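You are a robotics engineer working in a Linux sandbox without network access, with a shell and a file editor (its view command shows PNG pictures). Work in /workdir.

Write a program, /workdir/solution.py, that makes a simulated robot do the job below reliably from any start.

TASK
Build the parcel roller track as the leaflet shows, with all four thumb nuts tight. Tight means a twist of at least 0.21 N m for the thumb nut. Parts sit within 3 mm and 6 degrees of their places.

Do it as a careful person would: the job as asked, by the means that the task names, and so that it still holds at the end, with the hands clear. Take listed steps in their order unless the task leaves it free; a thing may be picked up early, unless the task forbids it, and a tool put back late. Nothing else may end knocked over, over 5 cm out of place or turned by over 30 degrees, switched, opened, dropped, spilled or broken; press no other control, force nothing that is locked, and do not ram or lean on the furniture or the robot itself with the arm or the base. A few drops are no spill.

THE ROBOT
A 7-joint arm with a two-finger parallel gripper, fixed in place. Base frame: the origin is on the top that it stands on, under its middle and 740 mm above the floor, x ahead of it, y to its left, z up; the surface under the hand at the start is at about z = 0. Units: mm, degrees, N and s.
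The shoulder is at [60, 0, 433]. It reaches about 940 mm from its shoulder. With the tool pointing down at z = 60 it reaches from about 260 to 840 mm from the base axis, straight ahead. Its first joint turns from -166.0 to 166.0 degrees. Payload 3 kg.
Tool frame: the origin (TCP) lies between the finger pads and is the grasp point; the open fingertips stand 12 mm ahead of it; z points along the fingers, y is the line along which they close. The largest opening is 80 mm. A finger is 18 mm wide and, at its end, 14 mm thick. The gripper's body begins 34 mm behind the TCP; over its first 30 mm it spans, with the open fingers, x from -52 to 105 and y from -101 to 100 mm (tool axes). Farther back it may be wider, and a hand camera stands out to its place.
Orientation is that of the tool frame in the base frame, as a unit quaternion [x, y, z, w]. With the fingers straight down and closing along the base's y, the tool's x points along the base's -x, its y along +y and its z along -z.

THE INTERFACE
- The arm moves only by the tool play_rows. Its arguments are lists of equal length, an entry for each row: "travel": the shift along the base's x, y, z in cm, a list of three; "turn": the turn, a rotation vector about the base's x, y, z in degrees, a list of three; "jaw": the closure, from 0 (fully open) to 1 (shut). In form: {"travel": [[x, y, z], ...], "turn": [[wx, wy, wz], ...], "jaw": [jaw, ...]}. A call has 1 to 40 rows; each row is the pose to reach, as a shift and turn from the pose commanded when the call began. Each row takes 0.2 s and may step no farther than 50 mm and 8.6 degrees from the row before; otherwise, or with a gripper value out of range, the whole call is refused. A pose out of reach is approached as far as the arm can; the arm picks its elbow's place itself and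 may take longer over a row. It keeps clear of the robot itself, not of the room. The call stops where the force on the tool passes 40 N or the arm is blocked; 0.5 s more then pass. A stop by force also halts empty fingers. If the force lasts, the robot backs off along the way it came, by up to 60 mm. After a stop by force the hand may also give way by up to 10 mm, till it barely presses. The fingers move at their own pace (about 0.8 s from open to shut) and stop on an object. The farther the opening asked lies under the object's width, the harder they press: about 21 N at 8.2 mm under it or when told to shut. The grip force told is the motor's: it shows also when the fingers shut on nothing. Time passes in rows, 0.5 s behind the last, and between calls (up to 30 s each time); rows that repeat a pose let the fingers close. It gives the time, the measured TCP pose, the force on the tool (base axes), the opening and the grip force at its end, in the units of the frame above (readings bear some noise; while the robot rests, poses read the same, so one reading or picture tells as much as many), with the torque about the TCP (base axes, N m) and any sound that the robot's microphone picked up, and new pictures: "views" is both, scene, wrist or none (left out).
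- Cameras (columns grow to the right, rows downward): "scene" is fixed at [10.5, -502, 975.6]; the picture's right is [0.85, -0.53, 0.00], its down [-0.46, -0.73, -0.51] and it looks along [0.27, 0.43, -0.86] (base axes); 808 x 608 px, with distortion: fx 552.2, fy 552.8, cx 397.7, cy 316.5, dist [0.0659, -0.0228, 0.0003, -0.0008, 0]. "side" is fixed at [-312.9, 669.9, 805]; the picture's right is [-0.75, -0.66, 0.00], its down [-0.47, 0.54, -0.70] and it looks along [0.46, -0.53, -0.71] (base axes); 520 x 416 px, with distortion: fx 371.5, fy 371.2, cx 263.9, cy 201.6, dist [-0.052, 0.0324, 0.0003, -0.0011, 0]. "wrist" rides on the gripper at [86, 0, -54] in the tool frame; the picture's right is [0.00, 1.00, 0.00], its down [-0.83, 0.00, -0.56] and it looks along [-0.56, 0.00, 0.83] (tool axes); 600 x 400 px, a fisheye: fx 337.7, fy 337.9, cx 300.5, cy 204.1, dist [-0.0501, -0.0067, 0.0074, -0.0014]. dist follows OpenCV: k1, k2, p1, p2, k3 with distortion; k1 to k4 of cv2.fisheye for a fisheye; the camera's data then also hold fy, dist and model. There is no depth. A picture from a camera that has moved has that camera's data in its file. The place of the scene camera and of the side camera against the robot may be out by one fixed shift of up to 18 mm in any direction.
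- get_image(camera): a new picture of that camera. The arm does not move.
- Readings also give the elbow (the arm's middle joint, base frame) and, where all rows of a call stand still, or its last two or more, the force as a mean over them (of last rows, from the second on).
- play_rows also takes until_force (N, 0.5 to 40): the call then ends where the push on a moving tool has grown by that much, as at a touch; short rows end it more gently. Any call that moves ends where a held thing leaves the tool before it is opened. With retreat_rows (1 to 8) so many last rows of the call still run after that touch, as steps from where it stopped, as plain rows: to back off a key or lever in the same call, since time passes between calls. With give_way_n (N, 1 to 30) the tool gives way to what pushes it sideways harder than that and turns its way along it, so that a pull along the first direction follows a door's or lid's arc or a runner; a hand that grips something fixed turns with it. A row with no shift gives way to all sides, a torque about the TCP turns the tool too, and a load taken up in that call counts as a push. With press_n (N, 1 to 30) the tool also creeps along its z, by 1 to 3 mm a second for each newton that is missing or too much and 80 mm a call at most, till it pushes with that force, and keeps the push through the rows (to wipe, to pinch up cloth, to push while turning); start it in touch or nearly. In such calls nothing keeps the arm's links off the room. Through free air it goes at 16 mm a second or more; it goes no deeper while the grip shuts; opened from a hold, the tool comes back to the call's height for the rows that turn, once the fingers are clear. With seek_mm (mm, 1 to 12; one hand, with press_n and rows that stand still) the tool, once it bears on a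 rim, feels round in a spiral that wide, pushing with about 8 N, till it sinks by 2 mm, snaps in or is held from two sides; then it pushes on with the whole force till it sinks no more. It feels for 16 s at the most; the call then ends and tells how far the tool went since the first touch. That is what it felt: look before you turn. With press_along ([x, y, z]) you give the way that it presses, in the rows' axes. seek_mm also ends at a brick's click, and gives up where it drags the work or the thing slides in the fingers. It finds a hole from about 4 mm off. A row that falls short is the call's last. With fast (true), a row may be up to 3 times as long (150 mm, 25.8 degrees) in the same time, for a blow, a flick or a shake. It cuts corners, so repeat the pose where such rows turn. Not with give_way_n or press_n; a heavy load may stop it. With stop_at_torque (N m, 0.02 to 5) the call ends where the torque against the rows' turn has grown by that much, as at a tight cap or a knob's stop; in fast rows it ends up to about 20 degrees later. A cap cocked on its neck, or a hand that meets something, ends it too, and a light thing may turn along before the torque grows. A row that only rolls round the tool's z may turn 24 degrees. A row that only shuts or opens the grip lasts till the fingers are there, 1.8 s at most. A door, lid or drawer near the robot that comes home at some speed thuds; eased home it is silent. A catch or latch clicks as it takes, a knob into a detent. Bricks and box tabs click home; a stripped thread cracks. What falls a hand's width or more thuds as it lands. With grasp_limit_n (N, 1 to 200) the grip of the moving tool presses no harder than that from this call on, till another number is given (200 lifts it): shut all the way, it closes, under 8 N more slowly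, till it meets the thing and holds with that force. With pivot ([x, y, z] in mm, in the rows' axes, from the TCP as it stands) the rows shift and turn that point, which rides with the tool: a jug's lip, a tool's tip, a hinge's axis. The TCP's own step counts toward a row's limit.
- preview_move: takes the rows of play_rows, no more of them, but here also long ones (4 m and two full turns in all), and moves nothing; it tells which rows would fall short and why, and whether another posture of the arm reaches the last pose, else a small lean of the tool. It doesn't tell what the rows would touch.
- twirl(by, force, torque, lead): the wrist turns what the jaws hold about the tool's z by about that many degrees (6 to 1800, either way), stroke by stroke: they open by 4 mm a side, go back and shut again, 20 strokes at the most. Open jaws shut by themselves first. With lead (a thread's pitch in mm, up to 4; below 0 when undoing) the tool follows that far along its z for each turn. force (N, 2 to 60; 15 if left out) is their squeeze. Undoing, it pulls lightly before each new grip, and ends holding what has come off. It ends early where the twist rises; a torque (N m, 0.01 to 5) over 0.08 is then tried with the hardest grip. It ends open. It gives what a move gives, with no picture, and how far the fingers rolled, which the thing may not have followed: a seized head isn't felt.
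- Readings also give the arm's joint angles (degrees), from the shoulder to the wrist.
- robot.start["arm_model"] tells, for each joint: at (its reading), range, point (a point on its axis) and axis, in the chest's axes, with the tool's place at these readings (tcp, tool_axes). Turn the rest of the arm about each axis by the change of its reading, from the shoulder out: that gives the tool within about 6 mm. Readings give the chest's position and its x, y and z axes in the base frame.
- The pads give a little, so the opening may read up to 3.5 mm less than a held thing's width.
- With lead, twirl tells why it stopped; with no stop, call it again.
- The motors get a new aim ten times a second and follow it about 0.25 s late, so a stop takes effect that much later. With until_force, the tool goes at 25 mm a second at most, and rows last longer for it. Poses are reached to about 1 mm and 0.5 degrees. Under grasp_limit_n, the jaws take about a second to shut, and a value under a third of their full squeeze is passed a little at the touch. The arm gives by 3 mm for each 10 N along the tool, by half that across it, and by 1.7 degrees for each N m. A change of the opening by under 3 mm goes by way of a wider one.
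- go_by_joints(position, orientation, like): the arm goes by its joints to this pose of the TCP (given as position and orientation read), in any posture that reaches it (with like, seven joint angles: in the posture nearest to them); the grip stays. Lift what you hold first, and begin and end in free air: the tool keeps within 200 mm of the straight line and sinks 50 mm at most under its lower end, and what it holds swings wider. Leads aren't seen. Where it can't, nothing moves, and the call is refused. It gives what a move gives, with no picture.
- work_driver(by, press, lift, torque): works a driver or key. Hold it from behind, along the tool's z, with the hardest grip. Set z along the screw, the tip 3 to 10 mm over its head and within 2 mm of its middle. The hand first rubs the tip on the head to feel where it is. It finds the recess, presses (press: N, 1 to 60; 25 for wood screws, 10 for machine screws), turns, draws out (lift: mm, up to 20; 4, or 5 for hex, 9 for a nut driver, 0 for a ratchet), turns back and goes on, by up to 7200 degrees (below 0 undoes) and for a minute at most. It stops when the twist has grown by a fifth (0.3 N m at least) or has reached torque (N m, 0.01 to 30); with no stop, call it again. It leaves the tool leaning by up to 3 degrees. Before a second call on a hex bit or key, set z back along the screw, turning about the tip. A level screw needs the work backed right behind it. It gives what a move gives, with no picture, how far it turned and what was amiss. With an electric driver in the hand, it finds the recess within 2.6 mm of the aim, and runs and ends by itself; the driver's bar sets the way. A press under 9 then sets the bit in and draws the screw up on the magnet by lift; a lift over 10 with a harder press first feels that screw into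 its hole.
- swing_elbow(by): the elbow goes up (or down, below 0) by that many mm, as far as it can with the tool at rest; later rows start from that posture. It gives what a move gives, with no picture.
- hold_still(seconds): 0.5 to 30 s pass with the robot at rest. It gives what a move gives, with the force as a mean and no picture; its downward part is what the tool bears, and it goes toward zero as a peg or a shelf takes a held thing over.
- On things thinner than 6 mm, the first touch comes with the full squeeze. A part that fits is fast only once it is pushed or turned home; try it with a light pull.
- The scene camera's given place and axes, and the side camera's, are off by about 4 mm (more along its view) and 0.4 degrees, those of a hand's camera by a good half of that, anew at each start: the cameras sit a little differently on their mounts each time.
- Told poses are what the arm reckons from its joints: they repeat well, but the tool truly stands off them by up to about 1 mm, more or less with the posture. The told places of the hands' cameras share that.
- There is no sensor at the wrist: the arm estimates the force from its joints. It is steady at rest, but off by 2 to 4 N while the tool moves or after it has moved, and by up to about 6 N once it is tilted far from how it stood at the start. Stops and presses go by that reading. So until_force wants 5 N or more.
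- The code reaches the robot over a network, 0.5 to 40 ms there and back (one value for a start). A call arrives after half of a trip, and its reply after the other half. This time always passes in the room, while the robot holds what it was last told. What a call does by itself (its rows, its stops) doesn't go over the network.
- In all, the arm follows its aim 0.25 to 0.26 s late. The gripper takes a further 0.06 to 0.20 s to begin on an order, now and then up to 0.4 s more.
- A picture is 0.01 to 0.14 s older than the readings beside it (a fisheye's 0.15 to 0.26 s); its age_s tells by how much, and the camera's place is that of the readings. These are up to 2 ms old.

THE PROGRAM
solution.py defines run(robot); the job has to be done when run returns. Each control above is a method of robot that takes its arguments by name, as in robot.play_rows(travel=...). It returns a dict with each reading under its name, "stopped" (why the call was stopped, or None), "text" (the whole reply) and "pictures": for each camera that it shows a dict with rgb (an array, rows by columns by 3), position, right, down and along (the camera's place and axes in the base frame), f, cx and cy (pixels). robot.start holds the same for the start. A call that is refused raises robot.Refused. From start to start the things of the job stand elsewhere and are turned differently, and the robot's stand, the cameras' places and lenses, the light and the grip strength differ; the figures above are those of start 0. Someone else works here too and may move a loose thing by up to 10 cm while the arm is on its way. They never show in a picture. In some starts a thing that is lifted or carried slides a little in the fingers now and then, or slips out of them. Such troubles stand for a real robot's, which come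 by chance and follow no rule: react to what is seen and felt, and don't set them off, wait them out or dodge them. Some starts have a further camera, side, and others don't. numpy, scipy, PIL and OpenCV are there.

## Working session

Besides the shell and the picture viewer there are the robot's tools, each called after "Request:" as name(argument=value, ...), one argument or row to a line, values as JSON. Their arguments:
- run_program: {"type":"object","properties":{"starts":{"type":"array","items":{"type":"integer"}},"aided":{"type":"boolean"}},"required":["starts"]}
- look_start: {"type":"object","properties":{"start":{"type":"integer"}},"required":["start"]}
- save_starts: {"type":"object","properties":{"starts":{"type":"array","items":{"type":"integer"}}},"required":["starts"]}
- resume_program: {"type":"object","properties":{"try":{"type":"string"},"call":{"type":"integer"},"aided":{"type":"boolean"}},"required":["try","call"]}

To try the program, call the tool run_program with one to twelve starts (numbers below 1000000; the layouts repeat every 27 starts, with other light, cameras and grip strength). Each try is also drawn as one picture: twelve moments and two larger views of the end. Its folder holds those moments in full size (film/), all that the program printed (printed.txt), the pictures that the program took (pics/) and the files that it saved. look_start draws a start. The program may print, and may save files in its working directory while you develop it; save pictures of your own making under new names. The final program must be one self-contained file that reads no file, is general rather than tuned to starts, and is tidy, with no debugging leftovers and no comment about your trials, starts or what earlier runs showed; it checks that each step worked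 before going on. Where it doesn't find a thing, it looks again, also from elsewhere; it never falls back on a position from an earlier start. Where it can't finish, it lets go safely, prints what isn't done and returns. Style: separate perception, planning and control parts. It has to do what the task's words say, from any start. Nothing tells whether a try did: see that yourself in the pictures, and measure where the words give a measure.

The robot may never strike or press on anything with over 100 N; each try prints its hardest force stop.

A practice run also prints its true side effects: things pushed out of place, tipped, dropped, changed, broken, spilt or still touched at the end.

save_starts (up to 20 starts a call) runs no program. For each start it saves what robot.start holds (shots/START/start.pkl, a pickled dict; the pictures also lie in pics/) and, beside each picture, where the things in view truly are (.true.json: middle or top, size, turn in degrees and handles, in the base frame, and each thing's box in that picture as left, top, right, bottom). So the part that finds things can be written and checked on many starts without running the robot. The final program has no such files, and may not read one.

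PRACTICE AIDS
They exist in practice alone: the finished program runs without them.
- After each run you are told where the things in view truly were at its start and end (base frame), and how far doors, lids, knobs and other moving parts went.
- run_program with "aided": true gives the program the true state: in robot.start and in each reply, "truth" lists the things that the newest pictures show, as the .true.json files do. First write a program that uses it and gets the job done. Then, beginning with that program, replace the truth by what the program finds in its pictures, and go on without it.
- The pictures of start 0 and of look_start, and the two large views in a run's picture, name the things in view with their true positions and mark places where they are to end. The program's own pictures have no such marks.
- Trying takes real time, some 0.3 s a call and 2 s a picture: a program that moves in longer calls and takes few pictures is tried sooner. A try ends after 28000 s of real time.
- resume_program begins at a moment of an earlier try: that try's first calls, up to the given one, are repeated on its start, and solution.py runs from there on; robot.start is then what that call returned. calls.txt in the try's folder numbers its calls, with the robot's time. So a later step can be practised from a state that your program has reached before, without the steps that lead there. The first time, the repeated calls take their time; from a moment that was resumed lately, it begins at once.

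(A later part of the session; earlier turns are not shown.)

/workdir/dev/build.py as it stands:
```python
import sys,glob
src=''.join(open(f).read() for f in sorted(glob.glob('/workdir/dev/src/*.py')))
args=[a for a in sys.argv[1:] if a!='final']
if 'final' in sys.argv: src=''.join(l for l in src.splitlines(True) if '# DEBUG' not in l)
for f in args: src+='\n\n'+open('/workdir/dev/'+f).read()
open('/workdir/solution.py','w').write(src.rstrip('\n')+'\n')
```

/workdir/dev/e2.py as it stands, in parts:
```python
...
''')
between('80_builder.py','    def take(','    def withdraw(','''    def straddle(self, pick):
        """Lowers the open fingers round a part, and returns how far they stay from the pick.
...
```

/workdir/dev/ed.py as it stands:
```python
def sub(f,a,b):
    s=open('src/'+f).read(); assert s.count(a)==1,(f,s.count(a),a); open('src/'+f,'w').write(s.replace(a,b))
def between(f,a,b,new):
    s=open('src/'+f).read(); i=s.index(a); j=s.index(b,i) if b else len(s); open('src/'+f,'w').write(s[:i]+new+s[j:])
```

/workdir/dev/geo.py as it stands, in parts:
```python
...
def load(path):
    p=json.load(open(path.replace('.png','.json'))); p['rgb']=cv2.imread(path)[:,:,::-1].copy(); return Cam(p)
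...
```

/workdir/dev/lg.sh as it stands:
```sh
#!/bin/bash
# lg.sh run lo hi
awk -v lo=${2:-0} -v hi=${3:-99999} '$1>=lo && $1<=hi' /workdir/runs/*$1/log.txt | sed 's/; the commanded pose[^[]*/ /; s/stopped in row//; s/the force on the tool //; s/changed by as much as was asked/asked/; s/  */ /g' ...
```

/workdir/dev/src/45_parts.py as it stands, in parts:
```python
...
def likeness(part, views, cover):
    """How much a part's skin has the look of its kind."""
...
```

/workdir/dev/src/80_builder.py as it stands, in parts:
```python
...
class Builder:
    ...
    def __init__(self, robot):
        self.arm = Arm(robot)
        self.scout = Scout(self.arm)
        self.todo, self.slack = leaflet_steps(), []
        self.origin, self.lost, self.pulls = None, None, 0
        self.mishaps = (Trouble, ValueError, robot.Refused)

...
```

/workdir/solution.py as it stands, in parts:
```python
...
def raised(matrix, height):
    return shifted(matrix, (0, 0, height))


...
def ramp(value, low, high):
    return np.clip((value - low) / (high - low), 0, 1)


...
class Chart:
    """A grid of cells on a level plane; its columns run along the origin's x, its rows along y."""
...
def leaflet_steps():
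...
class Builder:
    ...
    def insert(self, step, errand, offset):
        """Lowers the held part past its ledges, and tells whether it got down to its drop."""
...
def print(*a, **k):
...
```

View /workdir/runs/049_start166/film.png

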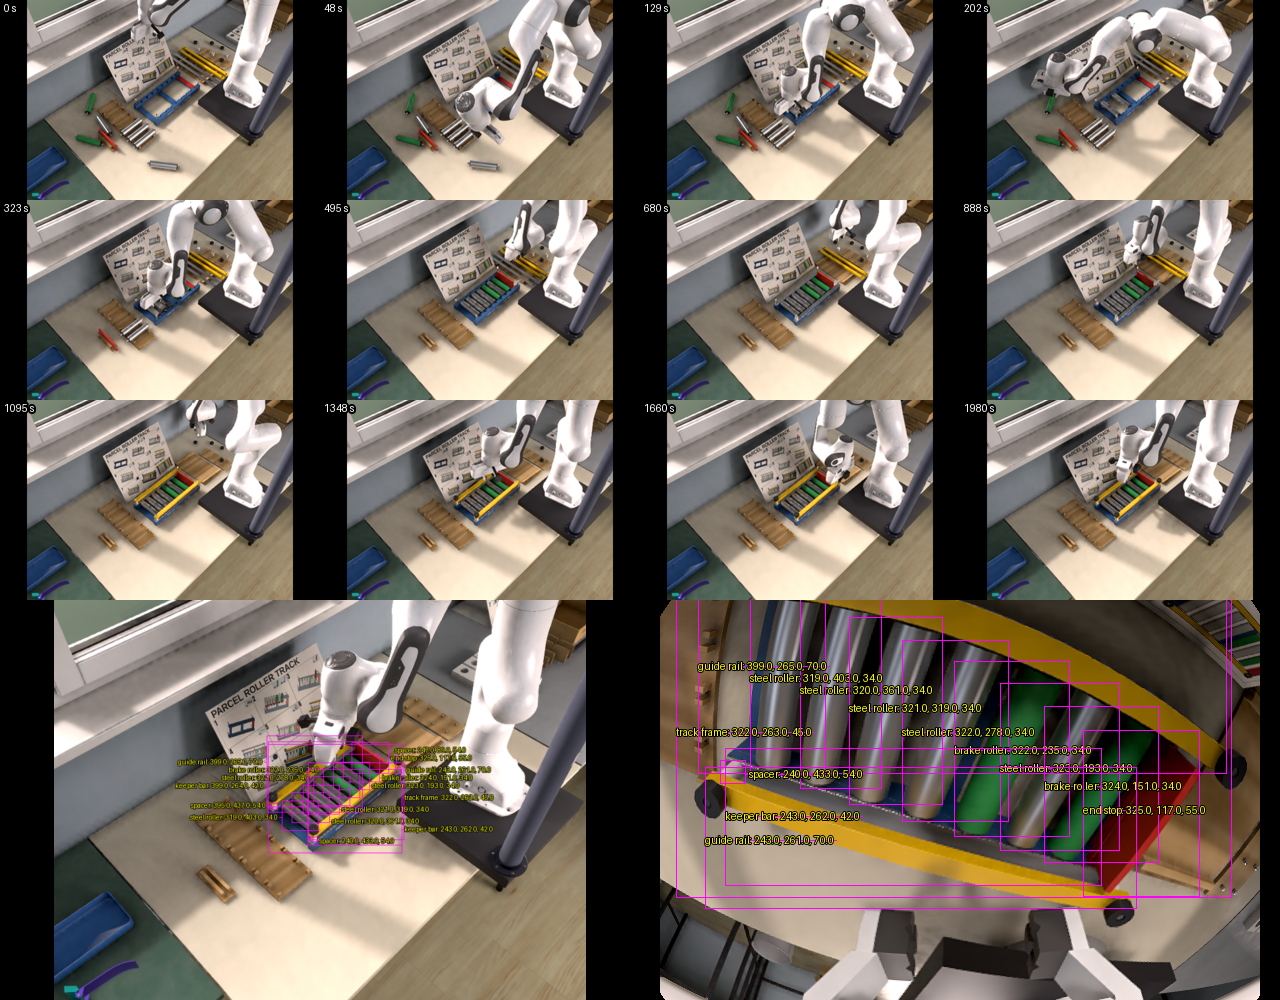

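```bash
cd /workdir/dev; ./lg.sh 049_start166 205 236 170; sed -n 220,230p ../runs/049_start166/calls.txt; echo; ./lg.sh 049_start182 930 990 170; sed -n 940,955p ../runs/049_start182/calls.txt;  ./lg.sh 049_start182 1120 1150 170
```

```text
 207 371 frame 0.6 0.5
 207 371 seat [-0.9 -0.3 1. 0.1 1. 0. ] 0.56
 207 371 steel roller [70. 0. 34.]
 209 375 see [309. 549.6 23.4 90.2 -0.8 -0. ] [-0.3 -1.6 2. ] 0.54 0.54 0
 209 375 pick 9 [-0. 4. 0.] 1 36 [ 65. 40. 1. 113. -0. 26. -24.]
 212 380 see [309.5 549.8 23.1 89.9 -0.3 -0. ] [ 0.5 0.2 -0.2] 0.47 0.5 0
 215 385 miss [ 0. -0.1 -0. ]
 216 386 gap 29.5
 218 389 place 9 17.5 [ 36. 13. 0. 166. -1. 1. 36.]
 222 394 held [ 0.2 -0. 0.2 0.2 0.2 0. ] 0.4
 222 394 frame 0.3 0.46
 226 401 held [-0.1 0. 0. -0.1 0.1 -0. ] 0.47
 226 401 ends [ 0.1 -0.1]
 227 402 stop: 1: passed its limit at 40 N (the readings are from after the stop); the c [324.6 194.4 58.9]
 231 407 frame 0.7 0.52
 231 407 seat [-0.9 -0.6 0.2 -0. 0.4 -0. ] 0.6
 231 407 end stop [147. 0. 55.]
 234 413 see [334.5 690.8 30.4 -0. -0. 0. ] [ 0.9 1. -1.1] 0.42 0.42 0
 234 413 pick 4 [-0. 19. 0.] 0 17 [68. 58. 0. 73. -0. 49. 68.]
220 392.1 s go_by_joints
221 393.5 s go_by_joints
222 394.3 s play_rows
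223 395.7 s play_rows
224 399.4 s play_rows
225 400.4 s play_rows
226 401.1 s play_rows
227 402.4 s play_rows
228 404.3 s play_rows
229 405.1 s play_rows
230 406.6 s go_by_joints

 935 1597 frame 1.6 0.56
 938 1603 gauge [-0.2 -0.3 0.1] 0.53
 938 1603 seat [-0.5 0.7 -0.2 0. -0. 0. ] 0.69
 938 1603 thumb nut [172. -78. 83.5]
 941 1610 see [ 85.5 -362.1 15.2 -45.1 -0. -0. ] [ 0.8 -1.5 -1.4] 0.65 0.65 0
 941 1610 pick 5 [-0. 10.5 0. ] 0 37 [-86. 22. 0. 158. 0. -0. -41.]
 944 1617 see [ 85.3 -362.2 15.2 -45.1 -0. 0. ] [-0.2 -0.1 0.1] 0.62 0.66 0
 947 1627 stop: 13: asked [ 85.4 -362.5 30.6]
 947 1627 miss [0.3 0.1 4.9]
 949 1629 stop: 5: passed its limit at 40 N (the readings are from after the stop); the c [ 86.9 -361.6 30.8]
 949 1629 miss [0.7 0.4 5.1]
 951 1631 stop: 4: asked [ 84. -364.2 30.7]
 951 1631 miss [0.5 0.3 5. ]
 954 1634 Setback: something was in the way of the fingers at the thumb nut.
 956 1637 thumb nut [172. -78. 83.5]
 959 1644 see [ 85.4 -362. 15.3 -45.1 -0. 0. ] [0.2 0.2 0. ] 0.65 0.65 0
 959 1644 pick 5 [-0. 10.5 0. ] 0 37 [ -86. 21. -0. 159. -2. -0. -100.]
 963 1655 see [ 85.5 -362.1 15.4 -45.1 -0. 0. ] [ 0.1 -0.2 0.1] 0.65 0.67 0
 966 1665 miss [ 0.1 0.2 -0. ]
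 967 1666 gap 27.2
 969 1669 place 4 8 [-27. 14. 4. 164. 146. -2. 43.]
 974 1676 held [ 0.4 0.1 0.6 -0. 0. -0. ] 0.63
 974 1676 frame 3.0 0.54
 979 1685 wiggled to -4.4
 980 1686 stop: 2: asked [ 206.1 -113.6 100.8]
 981 1687 held [-0.2 -0. -0. 0. 0.2 -0. ] 0.63
 981 1687 ends [-0.6 -0.6]
 988 1697 frame 1.9 0.56
940 1609.1 s go_by_joints
941 1609.9 s play_rows
942 1614.3 s play_rows
943 1616.6 s go_by_joints
944 1617.3 s play_rows
945 1622.6 s play_rows
946 1623.6 s play_rows
947 1626.6 s play_rows
948 1627.6 s play_rows
949 1628.9 s play_rows
950 1629.8 s play_rows
951 1631.1 s play_rows
952 1631.8 s play_rows
953 1633.3 s play_rows
954 1634.5 s play_rows
955 1635.7 s play_rows
1122 1884 stroke 90 False 26.7 21.1 0.15
1127 1890 stroke 2 True 27.2 20.8 -0.05
1132 1895 stroke 51 True 27.3 20.8 -0.2
1137 1902 stroke 41 True 26.7 20.7 0.11
1142 1908 stroke 39 True 26.0 21.6 0.06
1147 1914 stroke 38 True 25.7 21.0 0.0
1148 1915 strokes 90 ........................xx.x.xxx 34.6 [ -70. 24. 13. 163. -142. 8. -74.]
```

```bash
cd /workdir/dev; cat src/00_head.py; grep -v "# DEBUG" src/45_parts.py; cat src/40_room.py
```

```text
"""Builds the parcel roller track: rollers, end stop, keeper bars, spacers, guide rails, nuts.

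The file has five parts: geometry, the parts' models, perception, planning and control.
Lengths are in mm, angles in degrees, and poses are 4 x 4 matrices in the robot's base frame.
"""
import copy
import heapq
import itertools
from dataclasses import dataclass, field, replace

import cv2
import numpy as np
from scipy import ndimage, spatial
from scipy.spatial.transform import Rotation


class Trouble(Exception):
    """A step did not work out; the message says why."""


# ======================================================================================
# Perception: the loose parts
# ======================================================================================

def part_template(kind, stance):
    """A part from above against each side of its surroundings."""
    half_length, half_width = stance.outline

    def round_template(x, y, yaw):
        radius, sector = np.hypot(x, y), np.round(np.arctan2(y, x) / np.pi * 3) % 6
        body = mean_over((radius > 5 * stance.is_round) & (radius < np.mean(stance.outline)))
        bore = 0.3 * stance.is_round * (body - mean_over(radius < 3.5))
        around = np.abs(radius - half_width - 6) < 3.5
        return [body + bore - mean_over(around & (sector == index)) for index in range(6)]

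    def oblong_template(x, y, yaw):
        ends = oblong(np.abs(x) - half_length - 7, y, 5, half_width)
        quarter, beside = half_length / 2, half_width + 6
        return [mean_over(oblong(x - end * quarter, y, quarter, half_width))
                - 0.85 * mean_over(oblong(x - end * quarter, y - side * beside, quarter, 4))
                - 0.15 * mean_over(ends) for end in (-1, 1) for side in (-1, 1)]

    return round_template if kind.is_ring else oblong_template


def weakest(scores):
    return 0.85 * np.min(scores, axis=0) + 0.15 * np.mean(scores, axis=0)


def guesses(kind, stance, area, half, views, cover):
    """The places in an area that look most like a part from above, the likeliest first."""
    reach = np.hypot(*stance.outline) + 14
    depth = np.abs(stance.turn[2, :3]) @ kind.half / 2
    chart = Chart(raised(area, np.mean(stance.heights) + depth), half, np.clip(reach / 35, 1.5, 3.5))
    layer, seen = chart.mosaic(views, kind.look, cover)
    if not seen.any():
        return []
    _, nearest_seen = ndimage.distance_transform_edt(~seen, return_indices=True)
    layer = layer[tuple(nearest_seen)]
    yaws = [0] if kind.is_ring else np.arange(0, 180, 400 / reach)
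    matches = chart.matches(layer, part_template(kind, stance), reach, yaws, 150, 12, weakest)
    return [raised(where, -depth) for score, where in matches if score > 0.12]


def overlaps(part, solids):
    """Whether much of a part lies in the solids or right under them."""
    points = apply(part.where, part.model.skin * (1, 1, 0))
    points = points + np.outer((0, 7, 14), (0, 0, 1))[:, None]
    return np.mean(np.min([solid.distance(points) for solid in solids], axis=(0, 1)) < 3) > 0.3


def leeway(stance, shift, rise, sway):
    """The range of a part's six shifts and turns, if its outline is known to within shift."""
    turn = 0 if stance.is_round else np.degrees(shift / max(stance.outline[0] - 12, 18))
    to_part = np.abs(stance.turn[:3, :3].T)
    return np.r_[to_part @ (shift, shift, rise), to_part @ (*np.multiply(stance.sway, sway), turn)]


def likeness(part, views, cover):
    """How much a part's skin has the look of its kind."""
    points, shares = apply(part.where, part.model.skin * (1, 1, abs(part.where[2, 2]))), [0.0]
    reach = 15 * part.model.is_ring
    patch = Chart(pose(), (1.3 * reach,) * 2, 1.3).points
    for view in views:
        shares += [part.model.look(view.colours(view.project(point + patch)))[reach, reach]
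                   for point in points[view.shows(points, cover)]]
    return float(np.mean(shares))


def examine(part, views, cover, rise):
    """The part as the views show it, near a rough pose whose height may be off by rise."""
    kind, stance = part.model, part.stance
    rise = min(rise, np.ptp(stance.heights))

    def improved(best, start, extent):
        found = fit(kind, scan(kind, start, views, extent, cover), views,
                    np.minimum(leeway(stance, 5, rise / 2, 1), 5), cover)
        is_better = found.support > best.support and found.where[2, 3] > stance.heights[0] - 4
        return found if is_better else best

    best = Fit(part.where, 0.0, None)
    best = improved(best, part.where, leeway(stance, 7, rise, max(stance.sway) > 8))
    if kind.is_bar:
        best = improved(best, part.where, leeway(stance, 3, 0, 0))
        best = improved(best, best.where, (45, 0, 0, 0, 0, 0))
    else:
        stretch = 1 if kind.is_ring else (2, 0.7, 1, 1, 1, 0.6)
        best = improved(best, part.where, leeway(stance, 12, 0, 0) * stretch)
    best = improved(best, best.where, leeway(stance, 2.5, rise / 2, 0.7))
    part = Part(kind, best.where, stance)
    part.support = best.support * (likeness(part, views, cover) > 0.22)
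    return part


def views_of(part, views, cover):
    """The views that show a part's ends best."""
    chosen = [view for end in part.model.ends for view in best_views(
        views, part.where @ pose(end), 3 if part.model.is_ring else 2, cover)]
    return [view for view in views if view in chosen]


def distinct(parts):
    """The parts, best first, without those that lie where a better one does."""
    kept = []
    for part in sorted(parts, key=lambda part: -part.support):
        if not any(overlaps(part, other.solids) for other in kept):
            kept.append(part)
    return kept


def best_reading(kind, stance, where, views, cover, rise):
    """The part that fits the views best in a stance, near a place where it was seen from above."""
    turns = (0, 45, 90, 135) if kind.is_ring and not stance.is_round else (0,)
    turns = (0, 180) if kind is END_STOP and abs(stance.turn[2, 2]) < 0.5 else turns
    parts = [Part(kind, where @ pose(yaw=turn) @ stance.turn, stance) for turn in turns]
    return best_of(examine(part, views, cover, rise) for part in parts)


def rolled_bar(kind, where, views, cover):
    """The bar that fits the views best near a line (the x axis of a pose), however it is rolled."""
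    for rolls in (range(0, 180, 30), (0, -15, 15)):
        starts = [scan(kind, where @ pose(roll=roll), views, (0, 13, 13, 8, 0, 0), cover)
                  for roll in rolls]
        where = best_of(fit(kind, start, views, (0, 3, 3, 8, 1.5, 1), cover, (6, 4, 3, 2))
                        for start in starts).where
        where = scan(kind, where, views, (60, 0, 0, 0, 0, 0), cover)
    found = fit(kind, where, views, (3, 2, 2, 5, 1, 1), cover)
    part = Part(kind, found.where @ pose(roll=180 * (found.where[2, 2] < 0)), kind.stances[-1])
    part.support = found.support * (likeness(part, views, cover) > 0.5 and found.where[2, 3] > -2)
    return part


def recognise(part, views, cover):
    """A part as close views show it, which may lie otherwise than it seemed to from afar."""
    kind, found = part.model, examine(part, views, cover, 5)
    if kind.is_bar and (part.stance is not kind.stances[0] or found.support < kind.sure):
        other = rolled_bar(kind, part.where, views, cover)
        found = other if other.support > found.support + 0.03 else found
    for stance in kind.stances if kind.is_ring else ():
        low, high = stance.heights
        if stance is not part.stance and low - 8 < part.where[2, 3] < high + 6:
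            other = best_reading(kind, stance, pose(part.where[:3, 3]), views, cover, 5)
            found = other if other.support > found.support + 0.04 else found
    for stance in kind.stances if kind is END_STOP else ():
        area = pose(part.where[:3, 3] * (1, 1, 0))
        for where in guesses(kind, stance, area, (90, 90), views, cover)[:1]:
            other = best_reading(kind, stance, where, views, cover, np.ptp(stance.heights) / 2)
            found = other if other.support > found.support + 0.08 else found
    return found


def find_parts(kind, count, area, half, views, cover, known):
    """Up to count parts of a kind in an area of the table, other than the known solids."""
    found, sure = [], []
    for stance in kind.stances:
        tries = count - len(sure) + 5
        for where in guesses(kind, stance, area, half, views, cover):
            if overlaps(Part(kind, where), known + solids_of(sure)):
                continue
            hiding = cover + [solid for solid in known
                              if solid.distance(where[:3, 3]) < kind.half[0] + 30]
            chosen = views_of(Part(kind, where), views, hiding)
            part = best_reading(kind, stance, where, chosen, hiding, np.ptp(stance.heights) / 2)
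            if part.support > 0.8 * kind.sure and not overlaps(part, known):
                found = distinct(found + [part])
            sure, tries = [part for part in found if part.support > kind.sure], tries - 1
            if len(sure) == count:
                return sure
            if tries == 0:
                break
    return found[:count]


def line_merits(view, ends, count, tint):
    """For straight lines (pairs of ends), how well some points on each lie on a picture's edges."""
    pixels = view.project(np.linspace(ends[:, 0], ends[:, 1], count, axis=1))
    return np.maximum(agreement(view, pixels, unit(np.gradient(pixels, axis=1)), 1, tint), 0)


def long_edges(view, area, tint):
    """The ends of a view's strongest edges that are as long as a bar, drawn on an area's plane."""
    lines, merits, ends = np.array([[(-300, y, 0), (300, y, 0)] for y in range(-200, 200, 2)]), [], []
    for yaw in np.arange(0, 180, 0.75):
        turned = apply(area @ pose(yaw=yaw), lines)
        means = ndimage.uniform_filter1d(line_merits(view, turned, 61, tint), 37, mode="constant")
        shares = means.argmax(axis=1)[:, None, None] / 60 + [[-0.3], [0.3]]
        ends.append(turned[:, :1] + shares * (turned[:, 1:] - turned[:, :1]))
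        merits.append(means.max(axis=1))
    merits = np.array(merits)
    peaks = merits == ndimage.maximum_filter(merits, (7, 5))
    return np.array(ends)[peaks][np.argsort(-merits[peaks])[:25]]


def find_propped_bars(kind, area, views, leaflet, cover, known):
    """Bars that lie anyhow on top of other things, by the long edges that the views agree on."""
    views = best_views(views, raised(area, 100), 4)
    page = Chart(leaflet @ pose((74, 0, 128), pitch=-60), (162, 222), 2).points.reshape(-1, 3)
    clutter = Model("known things", known, step=1.5)
    masked = [view.blind_to(np.vstack([page, clutter.edges(view.eye)[0]])) for view in views]
    heights, lines = np.array(list(itertools.product(range(0, 116, 3), repeat=2))), []
    for view in masked[:2]:
        for rays in long_edges(view, raised(area, 50), kind.tint) - view.eye:
            ends = view.eye + rays * ((heights - view.eye[2]) / rays[:, 2])[..., None]
            merits = sum(np.sqrt(line_merits(other, ends, 36, kind.tint).mean(axis=1))
                         for other in masked)
            lines.append((merits.max(), ends[merits.argmax()]))
    found = []
    for _, (first, second) in sorted(lines, key=lambda line: -line[0])[:6]:
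        slope = np.degrees(np.arcsin(unit(first - second)[2]))
        line = pose((first + second) / 2, heading(second - first), slope)
        found.append(rolled_bar(kind, line, views, cover))
    cores = [solid.grown(-3) for solid in known]
    return [part for part in found if part.support > 0.9 * kind.sure and not overlaps(part, cores)]


def fit_held(load, view):
    """The pose in the tool's axes of a part that may have shifted or swung between the fingers."""
    kind, expected = load.model, view.tool @ load.where
    lengthwise, roll = (0 if kind.is_bar else 1), (0 if kind.is_roller else 0.3)
    prior = (lengthwise, 0.3, 1, roll, 1, 0 if kind.is_ring else 0.3)
    found = fit(kind, expected, [view], prior)
    slid, swung = (9 * lengthwise, 0, 0, 0, 0, 0), (7 * lengthwise, 0, 7, 0, 14, 0)
    askew = np.multiply((0, 2, 0, 0, 0, 2.5), kind.is_roller)
    for _ in range(2):
        for extent, margin in ((slid, 0.02), (askew, 0.03), (swung, 0.05)):
            other = fit(kind, scan(kind, expected, [view], extent), [view], prior)
            found = other if other.support > found.support + margin else found
        expected = found.where
    return Part(kind, inverse(view.tool) @ found.where, support=found.support)


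def fit_seated(kind, seat, views, cover):
    """A part that should be at its seat, but may have stuck above it."""
    height = 14 if kind.is_ring else 5
    prior = (1, 1, 2, 0, 0, 0) if kind.is_ring else (1, 1, 2, 0 if kind.is_roller else 2, 1.5, 0.5)
    near = fit(kind, seat, views, prior, cover)
    extent = (0, 0, height, 0, 0 if kind.is_ring else np.degrees(height / kind.half[0]), 0)
    far = fit(kind, scan(kind, raised(seat, height), views, extent, cover), views, prior, cover)
    found = far if far.support > near.support + 0.02 else near
    part = Part(kind, found.where, kind.stances[0])
    has_its_look = ramp(likeness(part, views, cover), *((0.1, 0.3) if kind.is_ring else (0.35, 0.6)))
    part.support = found.support * (0.4 + 0.6 * has_its_look)
    return part


# ======================================================================================
# Perception: the room and the frame
# ======================================================================================

FRAME_SUPPORT = 0.2


def find_room(views):
    """The table by its outline, and the leaflet that stands at its far side."""
    chart = Chart(pose((300, 0, 0)), (760, 1000), 8)
    edges, _ = chart.mosaic(views, edge_field, OWN_BASE)
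    _, table = chart.matches(edges, outline_template(*TABLE_HALF, 7), 730,
                             np.arange(-90, 90, 1.5))[0]
    if (table[:3, 3] - SHOULDER) @ table[:3, 0] < 0:
        table = table @ pose(yaw=180)
    table = scan(TABLE, table, views, (12, 12, 0, 0, 0, 1.2), OWN_BASE)
    table = fit(TABLE, table, views, (8, 8, 0, 0, 0, 1), OWN_BASE)
    stands = table.where @ twist([(x, y, 3, 0, 0, yaw) for x, y, yaw in itertools.product(
        range(110, 270, 7), range(-300, 300, 9), range(-8, 9, 2))])
    points, directions = (column[::5] for column in LEAFLET.edges(SHOULDER))
    merit = sum(alignment(view, points, directions, stands, 2.5) for view in views)
    leaflet = scan(LEAFLET, stands[merit.argmax()], views, (6, 6, 0, 0, 2, 1.5))
    leaflet = fit(LEAFLET, leaflet, views, (5, 5, 2, 0, 2, 1))
    if min(table.support, leaflet.support) < 0.15:
        raise Trouble("the table and the leaflet were not made out")
    return Room(table.where, leaflet.where)


def frame_template(x, y, yaw):
    """The frame from above, to be matched on a blue and a red layer."""
    rails = oblong(x, np.abs(y) - 78, 185, 11)
    blue_bars, red_bar = oblong(np.abs(x + 82.5) - 82.5, y, 13, 62), oblong(x - 165, y, 13, 62)
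    around = oblong(x, y, 205, 110) & ~rails & ~blue_bars
    return (mean_over(rails | blue_bars) - mean_over(around), 0.4 * mean_over(red_bar))


def find_frame(room, views, built=()):
    """The frame's pose, anywhere on the table; built are the parts on it, in its axes."""
    chart = Chart(raised(room.table, 22), TABLE_HALF, 5)
    layers, _ = chart.mosaic(views, lambda colours: np.dstack([blue(colours), red(colours)]),
                             room.cover)
    places = [shifted(where, (0, 0, -where[2, 3])) for _, where in chart.matches(
        layers, frame_template, 235, range(0, 360, 3), 4 if built else 1)]
    found = best_of(measure_frame(where, best_views(views, where, 4, room.cover),
                                  12 if built else 6, room.cover, built) for where in places)
    if found.support < 0.7 * FRAME_SUPPORT:
        raise Trouble("the frame was not found")
    return found.where


def measure_frame(where, views, doubt, cover, built=()):
    """The frame's fit on the table, near a pose that is known to within about doubt."""
    def hiding(frame):
        return cover + placed(solids_of(built), frame)

    where = scan(FRAME, where, views, (doubt, doubt, 0, 0, 0, doubt / 3), hiding(where))
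    return fit(FRAME, where, views, (2, 2, 0, 0, 0, 0.7), hiding(where), (4, 3, 2, 2))


def find_racks(room, views):
    """The racks, by their warm colour; the gaps that the parts on them leave are filled in."""
    chart = Chart(raised(room.table, Racks.PLATE), np.subtract(TABLE_HALF, 15), 3)
    warmth, seen = chart.mosaic(views, woodiness, room.cover)
    wood = np.uint8(seen & (warmth[..., 0] > np.median(warmth[seen]) + 0.105))
    wood = cv2.morphologyEx(wood, cv2.MORPH_OPEN, np.ones((3, 3)))
    labels, count = ndimage.label(cv2.morphologyEx(wood, cv2.MORPH_CLOSE, np.ones((15, 23))))
    for cells in (labels == label + 1 for label in range(count)):
        wood[(cells.cumsum(axis=0) > 0) & (cells[::-1].cumsum(axis=0)[::-1] > 0)] = 1
    return Racks(chart, ndimage.binary_opening(wood, np.ones((5, 5))))


def best_views(views, where, count, cover=()):
    """The views that show a place best."""
    points = apply(where, [(-8, 0, 0), (8, 0, 0), (0, -8, 0), (0, 8, 0), (0, 0, 8)]) + (0, 0, 3)
    merits = np.array([np.mean(view.shows(points, cover) * view.sharpness(points))
                       for view in views])
    return [views[index] for index in np.argsort(-merits)[:count]
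            if merits[index] > 0.35 * merits.max()]
```

```bash
cd /workdir/dev; cat > e1.py <<'E'
from ed import *
sub('45_parts.py','''    chart = Chart(raised(area, np.mean(stance.heights) + depth), half, np.clip(reach / 35, 1.5, 3.5))
''','''    level = raised(area, np.mean(stance.heights) + depth)
    chart = Chart(level, half, np.clip(reach / 35, 1.5, 3.5))
''')
sub('45_parts.py','''    lines, merits, ends = np.array([[(-300, y, 0), (300, y, 0)] for y in range(-200, 200, 2)]), [], []
''','''    lines = np.array([[(-300, y, 0), (300, y, 0)] for y in range(-200, 200, 2)])
    merits, ends = [], []
''')
sub('45_parts.py','''    has_its_look = ramp(likeness(part, views, cover), *((0.1, 0.3) if kind.is_ring else (0.35, 0.6)))
    part.support = found.support * (0.4 + 0.6 * has_its_look)
''','''    doubtful, certain = (0.1, 0.3) if kind.is_ring else (0.35, 0.6)
    has_its_look = ramp(likeness(part, views, cover), doubtful, certain)
    part.support = found.support * (0.4 + 0.6 * has_its_look)
''')
sub('80_builder.py','(Trouble, ValueError, robot.Refused)','(Trouble, ValueError, IndexError, robot.Refused)')
E
python3 e1.py; python3 build.py final; awk 'length>100' ../solution.py; grep -n "DEBUG\|print(" ../solution.py; cat > unused.py <<'E'
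import ast,re,collections
s=open('/workdir/solution.py').read(); t=ast.parse(s)
uses=collections.Counter([n.id for n in ast.walk(t) if isinstance(n,ast.Name) and isinstance(n.ctx,ast.Load)]+[n.attr for n in ast.walk(t) if isinstance(n,ast.Attribute) and isinstance(n.ctx,ast.Load)])
for n in ast.walk(t):
    if isinstance(n,(ast.FunctionDef,ast.ClassDef)) and not uses[n.name] and not n.name.startswith('__'): print('unused def',n.name)
    if isinstance(n,ast.FunctionDef):
        loads={m.id for m in ast.walk(n) if isinstance(m,ast.Name) and isinstance(m.ctx,ast.Load)}
        for m in ast.walk(n):
            if isinstance(m,ast.Name) and isinstance(m.ctx,ast.Store) and m.id not in loads and m.id!='_': print('unused var',n.name,m.id)
        for a in n.args.args:
            if a.arg not in loads and a.arg!='self': print('unused arg',n.name,a.arg)
for n in t.body:
    if isinstance(n,ast.Assign):
        for m in ast.walk(n):
            if isinstance(m,ast.Name) and isinstance(m.ctx,ast.Store) and not uses[m.id]: print('unused const',m.id)
import builtins
defined={n.name for n in ast.walk(t) if isinstance(n,(ast.FunctionDef,ast.ClassDef))}|{n.id for n in ast.walk(t) if isinstance(n,ast.Name) and isinstance(n.ctx,ast.Store)}|{n.arg for n in ast.walk(t) if isinstance(n,ast.arg)}|{a.name.split('.')[0] if not a.asname else a.asname for n in ast.walk(t) if isinstance(n,(ast.Import,ast.ImportFrom)) for a in n.names}|set(dir(builtins))|{n.name for n in ast.walk(t) if isinstance(n,ast.ExceptHandler)}
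print('undefined',{n.id for n in ast.walk(t) if isinstance(n,ast.Name)}-defined)
E
python3 unused.py; grep -n "^ *#\|  # " ../solution.py | grep -v "=====" ; tail -8 ../solution.py
```

```text
2663:                print(f"Setback: {error}.")
2674:            print(f"Setback: {error}.")
2676:            print(f"Not done: one {step.kind.name} is not in its place.")
2678:            print("Not done: one thumb nut is not tight.")
2680:            print("The roller track is built and its four nuts are tight.")
unused arg frame_template yaw
unused var postures z6
unused def run
unused arg hides eye
unused arg round_template yaw
unused arg oblong_template yaw
undefined set()
22:# Geometry
247:# The parts in their own axes: x runs along a part, and the fingers close along its y
501:# In the table's axes, x towards the wall: wall, window sill and what the next tables carry.
614:# Perception: pictures, and fitting a model's edges to them
869:# Perception: charts of the table, and matching outlines on them
947:# Perception: the room and the frame
1027:# Perception: the loose parts
1275:# Planning: the arm's postures and paths
1403:OWN_BERTH = 28.0  # go_by_joints wants about this much room between the hand and the robot
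1560:# Planning: where to look from
1633:# Planning: the order of the work, and the grips
2050:# Control: the arm
2171:# Control: looking around
2331:# Control: the work
        if not self.todo and not self.slack:
            print("The roller track is built and its four nuts are tight.")


def run(robot):
    builder = Builder(robot)
    builder.build()
    builder.finish()
```

```bash
cd /workdir/dev; grep -n "z6" src/50_kinematics.py; sed -i 's/x6, y6, z6 = /x6, y6, _ = /' src/50_kinematics.py; grep -n "y6, _" src/50_kinematics.py; python3 build.py final; python3 unused.py; cp ../solution.py final_v1.py; OMP_NUM_THREADS=1 python3 -c "
import sys; sys.path.insert(0,'/workdir'); import solution; print(len(solution.leaflet_steps()))"; rm -rf ../__pycache__
```

```text
67:    z6 = np.cross(x6, y6)
unused arg frame_template yaw
unused var postures z6
unused def run
unused arg hides eye
unused arg round_template yaw
unused arg oblong_template yaw
undefined set()
20
```

Request:
run_program(
  starts=[196,211,215,212],
)

```text
start 196: the program ran to its end; ended at 2213 s after 1328 calls; force stops 0; side effects: none; picture: runs/050_start196/film.png
truly, at the start (base frame, mm): track frame middle [308.0, 139.0, 45.0], turned -94.0 degrees; steel roller middle [227.0, 458.0, 23.0], turned 98.0 degrees; steel roller middle [85.0, 321.0, 15.0], turned -13.0 degrees; steel roller middle [289.0, 664.0, 15.0], turned -120.0 degrees; steel roller middle [578.0, 586.0, 15.0], turned 117.0 degrees; brake roller middle [460.0, 450.0, 23.0], turned 0.0 degrees; steel roller middle [410.0, 450.0, 23.0], turned 0.0 degrees; brake roller middle [626.0, 487.0, 15.0], turned -115.0 degrees; end stop middle [335.0, 590.0, 33.0], turned -90.0 degrees; keeper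 bar middle [370.0, -92.0, 20.0], turned 0.0 degrees; guide rail middle [370.0, -176.0, 24.0], turned 0.0 degrees; keeper bar middle [370.0, -134.0, 20.0], turned 0.0 degrees; guide rail middle [367.0, -225.0, 24.0], turned 0.0 degrees; spacer middle [384.0, -287.0, 18.0], turned 103.0 degrees; spacer middle [155.0, -418.0, 10.0], turned 16.0 degrees; spacer middle [369.0, -377.0, 10.0], turned -114.0 degrees
truly, at the end (base frame, mm): track frame middle [308.0, 138.0, 45.0], turned -93.0 degrees; steel roller middle [315.0, 278.0, 34.0], turned -93.0 degrees; steel roller middle [313.0, 235.0, 34.0], turned 87.0 degrees; steel roller middle [311.0, 194.0, 34.0], turned 87.0 degrees; steel roller middle [303.0, 68.0, 34.0], turned -93.0 degrees; brake roller middle [306.0, 109.0, 34.0], turned 87.0 degrees; steel roller middle [309.0, 152.0, 34.0], turned 87.0 degrees; brake roller middle [302.0, 26.0, 34.0], turned 87.0 degrees; end stop middle [300.0, -9.0, 55.0], turned -93.0 degrees; keeper bar middle [230.0, 141.0, 42.0], turned 87.0 degrees; guide rail middle [385.0, 133.0, 70.0], turned 87.0 degrees; keeper bar middle [386.0, 134.0, 42.0], turned -93.0 degrees; guide rail middle [229.0, 142.0, 70.0], turned 87.0 degrees; spacer middle [238.0, 313.0, 54.0], turned 121.0 degrees; spacer middle [377.0, -38.0, 54.0], turned -173.0 degrees; spacer middle [221.0, -30.0, 54.0], turned 14.0 degrees
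Setback: the spacer did not settle in its place.
Setback: the guide rail did not settle in its place.
The roller track is built and its four nuts are tight.

start 211: the program ran to its end; ended at 2144 s after 1300 calls; force stops 0; side effects: none; picture: runs/050_start211/film.png
truly, at the start (base frame, mm): track frame middle [301.0, 261.0, 45.0], turned -90.0 degrees; steel roller middle [194.0, 668.0, 19.0], turned 15.0 degrees; steel roller middle [260.0, 565.0, 23.0], turned 0.0 degrees; steel roller middle [124.0, 379.0, 15.0], turned 129.0 degrees; steel roller middle [360.0, 550.0, 23.0], turned 0.0 degrees; brake roller middle [460.0, 550.0, 23.0], turned 0.0 degrees; steel roller middle [410.0, 550.0, 23.0], turned 0.0 degrees; brake roller middle [510.0, 550.0, 23.0], turned 0.0 degrees; end stop middle [335.0, 690.0, 33.0], turned -90.0 degrees; keeper bar middle [370.0, 8.0, 20.0], turned 0.0 degrees; guide rail middle [370.0, -76.0, 24.0], turned 0.0 degrees; keeper bar middle [370.0, -34.0, 20.0], turned 0.0 degrees; guide rail middle [370.0, -118.0, 24.0], turned 0.0 degrees; spacer middle [112.0, -149.0, 10.0], turned -21.0 degrees; spacer middle [158.0, -211.0, 10.0], turned 34.0 degrees; spacer middle [167.0, -279.0, 10.0], turned 30.0 degrees
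truly, at the end (base frame, mm): track frame middle [300.0, 261.0, 45.0], turned -90.0 degrees; steel roller middle [301.0, 317.0, 34.0], turned -90.0 degrees; steel roller middle [300.0, 401.0, 34.0], turned -90.0 degrees; steel roller middle [300.0, 359.0, 34.0], turned -90.0 degrees; steel roller middle [300.0, 275.0, 34.0], turned 90.0 degrees; brake roller middle [300.0, 149.0, 34.0], turned 90.0 degrees; steel roller middle [299.0, 191.0, 34.0], turned 90.0 degrees; brake roller middle [300.0, 234.0, 34.0], turned 90.0 degrees; end stop middle [301.0, 115.0, 55.0], turned -90.0 degrees; keeper bar middle [378.0, 261.0, 42.0], turned 90.0 degrees; guide rail middle [377.0, 261.0, 70.0], turned 90.0 degrees; keeper bar middle [222.0, 261.0, 42.0], turned 90.0 degrees; guide rail middle [221.0, 261.0, 70.0], turned 90.0 degrees; spacer middle [377.0, 90.0, 54.0], turned 58.0 degrees; spacer middle [222.0, 90.0, 54.0], turned 102.0 degrees; spacer middle [222.0, 433.0, 54.0], turned 174.0 degrees
Setback: something was in the way of the fingers at the brake roller.
Setback: something was in the way of the fingers at the brake roller.
Setback: the steel roller slipped out of the fingers.
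Setback: the steel roller slipped out of the fingers.
Setback: the thumb nut slipped out of the fingers.
The roller track is built and its four nuts are tight.

start 215: the program ran to its end; ended at 3998 s after 2418 calls; force stops 1, the hardest at 40 N; side effects: none; picture: runs/050_start215/film.png
truly, at the start (base frame, mm): track frame middle [333.0, 36.0, 45.0], turned -88.0 degrees; steel roller middle [210.0, 350.0, 23.0], turned 0.0 degrees; steel roller middle [260.0, 350.0, 23.0], turned 0.0 degrees; steel roller middle [310.0, 350.0, 23.0], turned 0.0 degrees; steel roller middle [360.0, 350.0, 23.0], turned 0.0 degrees; brake roller middle [460.0, 350.0, 23.0], turned 0.0 degrees; steel roller middle [34.0, 314.0, 15.0], turned 15.0 degrees; brake roller middle [615.0, 370.0, 15.0], turned 22.0 degrees; end stop middle [335.0, 490.0, 33.0], turned -90.0 degrees; keeper bar middle [370.0, -192.0, 20.0], turned 0.0 degrees; guide rail middle [370.0, -276.0, 24.0], turned 0.0 degrees; keeper bar middle [370.0, -234.0, 20.0], turned 0.0 degrees; guide rail middle [411.0, -347.0, 15.0], turned 0.0 degrees; spacer middle [108.0, -450.0, 10.0], turned -80.0 degrees; spacer middle [290.0, -519.0, 10.0], turned 35.0 degrees; spacer middle [498.0, -388.0, 10.0], turned 74.0 degrees
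truly, at the end (base frame, mm): track frame middle [333.0, 36.0, 45.0], turned -88.0 degrees; steel roller middle [331.0, 93.0, 34.0], turned 92.0 degrees; steel roller middle [331.0, 50.0, 34.0], turned 92.0 degrees; steel roller middle [335.0, -33.0, 34.0], turned 92.0 degrees; steel roller middle [329.0, 134.0, 34.0], turned -88.0 degrees; brake roller middle [334.0, 9.0, 34.0], turned 92.0 degrees; steel roller middle [327.0, 177.0, 34.0], turned -88.0 degrees; brake roller middle [336.0, -76.0, 34.0], turned -88.0 degrees; end stop middle [339.0, -110.0, 55.0], turned -88.0 degrees; keeper bar middle [255.0, 33.0, 42.0], turned 92.0 degrees; guide rail middle [256.0, 34.0, 70.0], turned -88.0 degrees; keeper bar middle [411.0, 39.0, 42.0], turned -88.0 degrees; guide rail middle [411.0, 39.0, 70.0], turned -88.0 degrees; spacer middle [405.0, 211.0, 54.0], turned -147.0 degrees; spacer middle [416.0, -133.0, 54.0], turned -54.0 degrees; spacer middle [249.0, 206.0, 54.0], turned -145.0 degrees
Setback: the guide rail has to be gripped anew.
Setback: the guide rail has to be gripped anew.
Setback: the guide rail has to be gripped anew.
Setback: the guide rail has to be gripped anew.
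Setback: the guide rail has to be gripped anew.
The roller track is built and its four nuts are tight.

start 212: the program ran to its end; ended at 1152 s after 630 calls; force stops 0; side effects: none; picture: runs/050_start212/film.png
truly, at the start (base frame, mm): track frame middle [302.0, 268.0, 45.0], turned -88.0 degrees; steel roller middle [-12.0, 644.0, 15.0], turned -33.0 degrees; steel roller middle [109.0, 540.0, 15.0], turned 18.0 degrees; steel roller middle [260.0, 600.0, 23.0], turned 0.0 degrees; steel roller middle [310.0, 600.0, 23.0], turned 0.0 degrees; brake roller middle [410.0, 600.0, 23.0], turned 0.0 degrees; steel roller middle [360.0, 600.0, 23.0], turned 0.0 degrees; brake roller middle [547.0, 594.0, 19.0], turned -86.0 degrees; end stop middle [285.0, 740.0, 33.0], turned -90.0 degrees; keeper bar middle [320.0, 58.0, 20.0], turned 0.0 degrees; guide rail middle [319.0, -27.0, 24.0], turned 0.0 degrees; keeper bar middle [320.0, 16.0, 20.0], turned 0.0 degrees; guide rail middle [362.0, -140.0, 14.0], turned -178.0 degrees; spacer middle [216.0, -221.0, 8.0], turned -7.0 degrees; spacer middle [273.0, -248.0, 10.0], turned 166.0 degrees; spacer middle [339.0, -270.0, 10.0], turned -61.0 degrees
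truly, at the end (base frame, mm): track frame middle [302.0, 268.0, 45.0], turned -88.0 degrees; steel roller middle [297.0, 408.0, 34.0], turned -88.0 degrees; steel roller middle [303.0, 199.0, 34.0], turned 92.0 degrees; steel roller middle [300.0, 324.0, 34.0], turned -88.0 degrees; steel roller middle [300.0, 282.0, 34.0], turned 92.0 degrees; brake roller middle [303.0, 241.0, 34.0], turned 92.0 degrees; steel roller middle [298.0, 366.0, 34.0], turned -88.0 degrees; brake roller middle [306.0, 156.0, 34.0], turned 92.0 degrees; end stop middle [306.0, 121.0, 55.0], turned -88.0 degrees; keeper bar middle [379.0, 271.0, 42.0], turned -88.0 degrees; guide rail middle [319.0, -27.0, 24.0], turned 0.0 degrees; keeper bar middle [224.0, 266.0, 42.0], turned 92.0 degrees; guide rail middle [362.0, -140.0, 14.0], turned -178.0 degrees; spacer middle [216.0, -304.0, 8.0], turned 101.0 degrees; spacer middle [230.0, 94.0, 54.0], turned -20.0 degrees; spacer middle [218.0, 437.0, 54.0], turned -98.0 degrees
Setback: the brake roller was not where it had been seen.
Setback: something was in the way of the fingers at the steel roller.
Setback: the spacer has to be gripped anew.
Setback: the spacer slipped out of the fingers.
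Setback: the hand cannot get at the spacer.
Setback: the hand cannot get at the spacer.
Setback: the hand cannot get at the spacer.
Setback: the hand cannot get at the spacer.
Setback: the hand cannot get at the spacer.
Setback: the hand cannot get at the spacer.
Setback: the hand cannot get at the spacer.
Setback: the hand cannot get at the spacer.
Setback: the hand cannot get at the spacer.
Setback: the hand cannot get at the spacer.
Setback: the hand cannot get at the spacer.
Setback: the hand cannot get at the spacer.
Setback: the hand cannot get at the spacer.
Setback: the hand cannot get at the spacer.
Setback: the hand cannot get at the spacer.
Setback: the hand cannot get at the spacer.
Setback: the hand cannot get at the spacer.
Setback: the hand cannot get at the spacer.
Setback: the hand cannot get at the spacer.
Setback: the hand cannot get at the spacer.
Setback: the hand cannot get at the spacer.
Not done: one spacer is not in its place.
Not done: one guide rail is not in its place.
Not done: one guide rail is not in its place.
Not done: one thumb nut is not in its place.
Not done: one thumb nut is not in its place.
Not done: one thumb nut is not in its place.
Not done: one thumb nut is not in its place.
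```

```bash
cd /workdir/runs/050_start212; tail -75 calls.txt | awk '{printf "%s %s %s; ", $1,$2,$4}'; echo; ls pics | grep wrist.png | tail -42 | tr '\n' ' '; cat printed.txt | head -8; python3 - <<'E'
import glob,json,cv2,numpy as np
fs=sorted(glob.glob('pics/*_wrist.png'),key=lambda f:int(f.split('/')[-1].split('_')[0]))
for f in fs[-42:-18]:
    j=json.load(open(f[:-4]+'.json')); print(f, np.round(j['position']), np.round(j['along'],2))
E
```

```text
555 1055.4 go_by_joints; 556 1056.1 play_rows; 557 1058.0 play_rows; 558 1059.5 play_rows; 559 1060.7 go_by_joints; 560 1061.4 play_rows; 561 1063.2 play_rows; 562 1064.8 play_rows; 563 1065.9 go_by_joints; 564 1066.7 play_rows; 565 1068.6 play_rows; 566 1070.1 play_rows; 567 1071.2 go_by_joints; 568 1072.0 play_rows; 569 1073.4 play_rows; 570 1075.0 play_rows; 571 1076.1 go_by_joints; 572 1076.9 play_rows; 573 1078.4 play_rows; 574 1079.9 play_rows; 575 1081.1 go_by_joints; 576 1081.8 play_rows; 577 1083.7 play_rows; 578 1085.2 play_rows; 579 1086.4 go_by_joints; 580 1087.1 play_rows; 581 1089.0 play_rows; 582 1090.5 play_rows; 583 1091.7 go_by_joints; 584 1092.4 play_rows; 585 1094.2 play_rows; 586 1095.8 play_rows; 587 1096.9 go_by_joints; 588 1097.7 play_rows; 589 1099.2 play_rows; 590 1100.8 play_rows; 591 1101.9 go_by_joints; 592 1102.7 play_rows; 593 1104.2 play_rows; 594 1105.7 play_rows; 595 1106.9 go_by_joints; 596 1107.6 play_rows; 597 1109.5 play_rows; 598 1111.0 play_rows; 599 1112.2 go_by_joints; 600 1112.9 play_rows; 601 1114.7 play_rows; 602 1116.3 play_rows; 603 1117.4 go_by_joints; 604 1118.2 play_rows; 605 1120.0 play_rows; 606 1121.6 play_rows; 607 1122.8 go_by_joints; 608 1123.5 play_rows; 609 1125.0 play_rows; 610 1126.6 play_rows; 611 1127.7 go_by_joints; 612 1128.5 play_rows; 613 1130.3 play_rows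; 614 1131.9 play_rows; 615 1133.0 go_by_joints; 616 1133.8 play_rows; 617 1135.6 play_rows; 618 1137.1 play_rows; 619 1138.3 go_by_joints; 620 1139.0 play_rows; 621 1140.8 play_rows; 622 1142.4 play_rows; 623 1143.6 go_by_joints; 624 1144.3 play_rows; 625 1145.6 play_rows; 626 1147.1 play_rows; 627 1148.2 go_by_joints; 628 1149.0 play_rows; 629 1152.0 play_rows; 
495_wrist.png 497_wrist.png 500_wrist.png 503_wrist.png 514_wrist.png 522_wrist.png 525_wrist.png 527_wrist.png 530_wrist.png 533_wrist.png 545_wrist.png 551_wrist.png 555_wrist.png 560_wrist.png 567_wrist.png 570_wrist.png 575_wrist.png 578_wrist.png 583_wrist.png 596_wrist.png 598_wrist.png 602_wrist.png 606_wrist.png 610_wrist.png 614_wrist.png 618_wrist.png 622_wrist.png 626_wrist.png 630_wrist.png 634_wrist.png 639_wrist.png 643_wrist.png 647_wrist.png 651_wrist.png 655_wrist.png 659_wrist.png 663_wrist.png 667_wrist.png 671_wrist.png 675_wrist.png 679_wrist.png 684_wrist.png Setback: the brake roller was not where it had been seen.
Setback: something was in the way of the fingers at the steel roller.
Setback: the spacer has to be gripped anew.
Setback: the spacer slipped out of the fingers.
Setback: the hand cannot get at the spacer.
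Setback: the hand cannot get at the spacer.
Setback: the hand cannot get at the spacer.
Setback: the hand cannot get at the spacer.
pics/495_wrist.png [142. 478. 188.] [ 0.5  -0.27 -0.82]
pics/497_wrist.png [250. 309. 256.] [ 0.41 -0.15 -0.9 ]
pics/500_wrist.png [ 278. -222.  148.] [ 0.56 -0.   -0.83]
pics/503_wrist.png [ 350. -306.  157.] [-0.1   0.56 -0.83]
pics/514_wrist.png [316. 506. 188.] [ 0.38 -0.42 -0.83]
pics/522_wrist.png [317. 507. 122.] [ 0.38 -0.42 -0.82]
pics/525_wrist.png [317. 507. 187.] [ 0.38 -0.42 -0.82]
pics/527_wrist.png [250. 309. 256.] [ 0.41 -0.15 -0.9 ]
pics/530_wrist.png [ 214. -248.  147.] [ 0.56 -0.   -0.83]
pics/533_wrist.png [ 192. -279.  157.] [ 0.53  0.19 -0.83]
pics/545_wrist.png [313. 111. 189.] [-0.55 -0.11 -0.83]
pics/551_wrist.png [250. 309. 256.] [ 0.41 -0.15 -0.9 ]
pics/555_wrist.png [392. 271. 247.] [-0.56 -0.02 -0.83]
pics/560_wrist.png [313. 112. 188.] [-0.55 -0.12 -0.83]
pics/567_wrist.png [313. 112. 122.] [-0.55 -0.12 -0.83]
pics/570_wrist.png [313. 112. 189.] [-0.55 -0.12 -0.83]
pics/575_wrist.png [250. 309. 256.] [ 0.41 -0.15 -0.9 ]
pics/578_wrist.png [ 164. -193.  147.] [ 0.49 -0.28 -0.83]
pics/583_wrist.png [ 199. -347.  103.] [ 0.11  0.88 -0.47]
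pics/596_wrist.png [ 295. -204.  273.] [ 0.36  0.12 -0.92]
pics/598_wrist.png [401. -96. 264.] [-0.19 -0.45 -0.87]
pics/602_wrist.png [ 155. -306.  144.] [ 0.57 -0.   -0.82]
pics/606_wrist.png [ 156. -305.  146.] [ 0.57 -0.   -0.82]
pics/610_wrist.png [ 156. -305.  147.] [ 0.57 -0.   -0.82]
```

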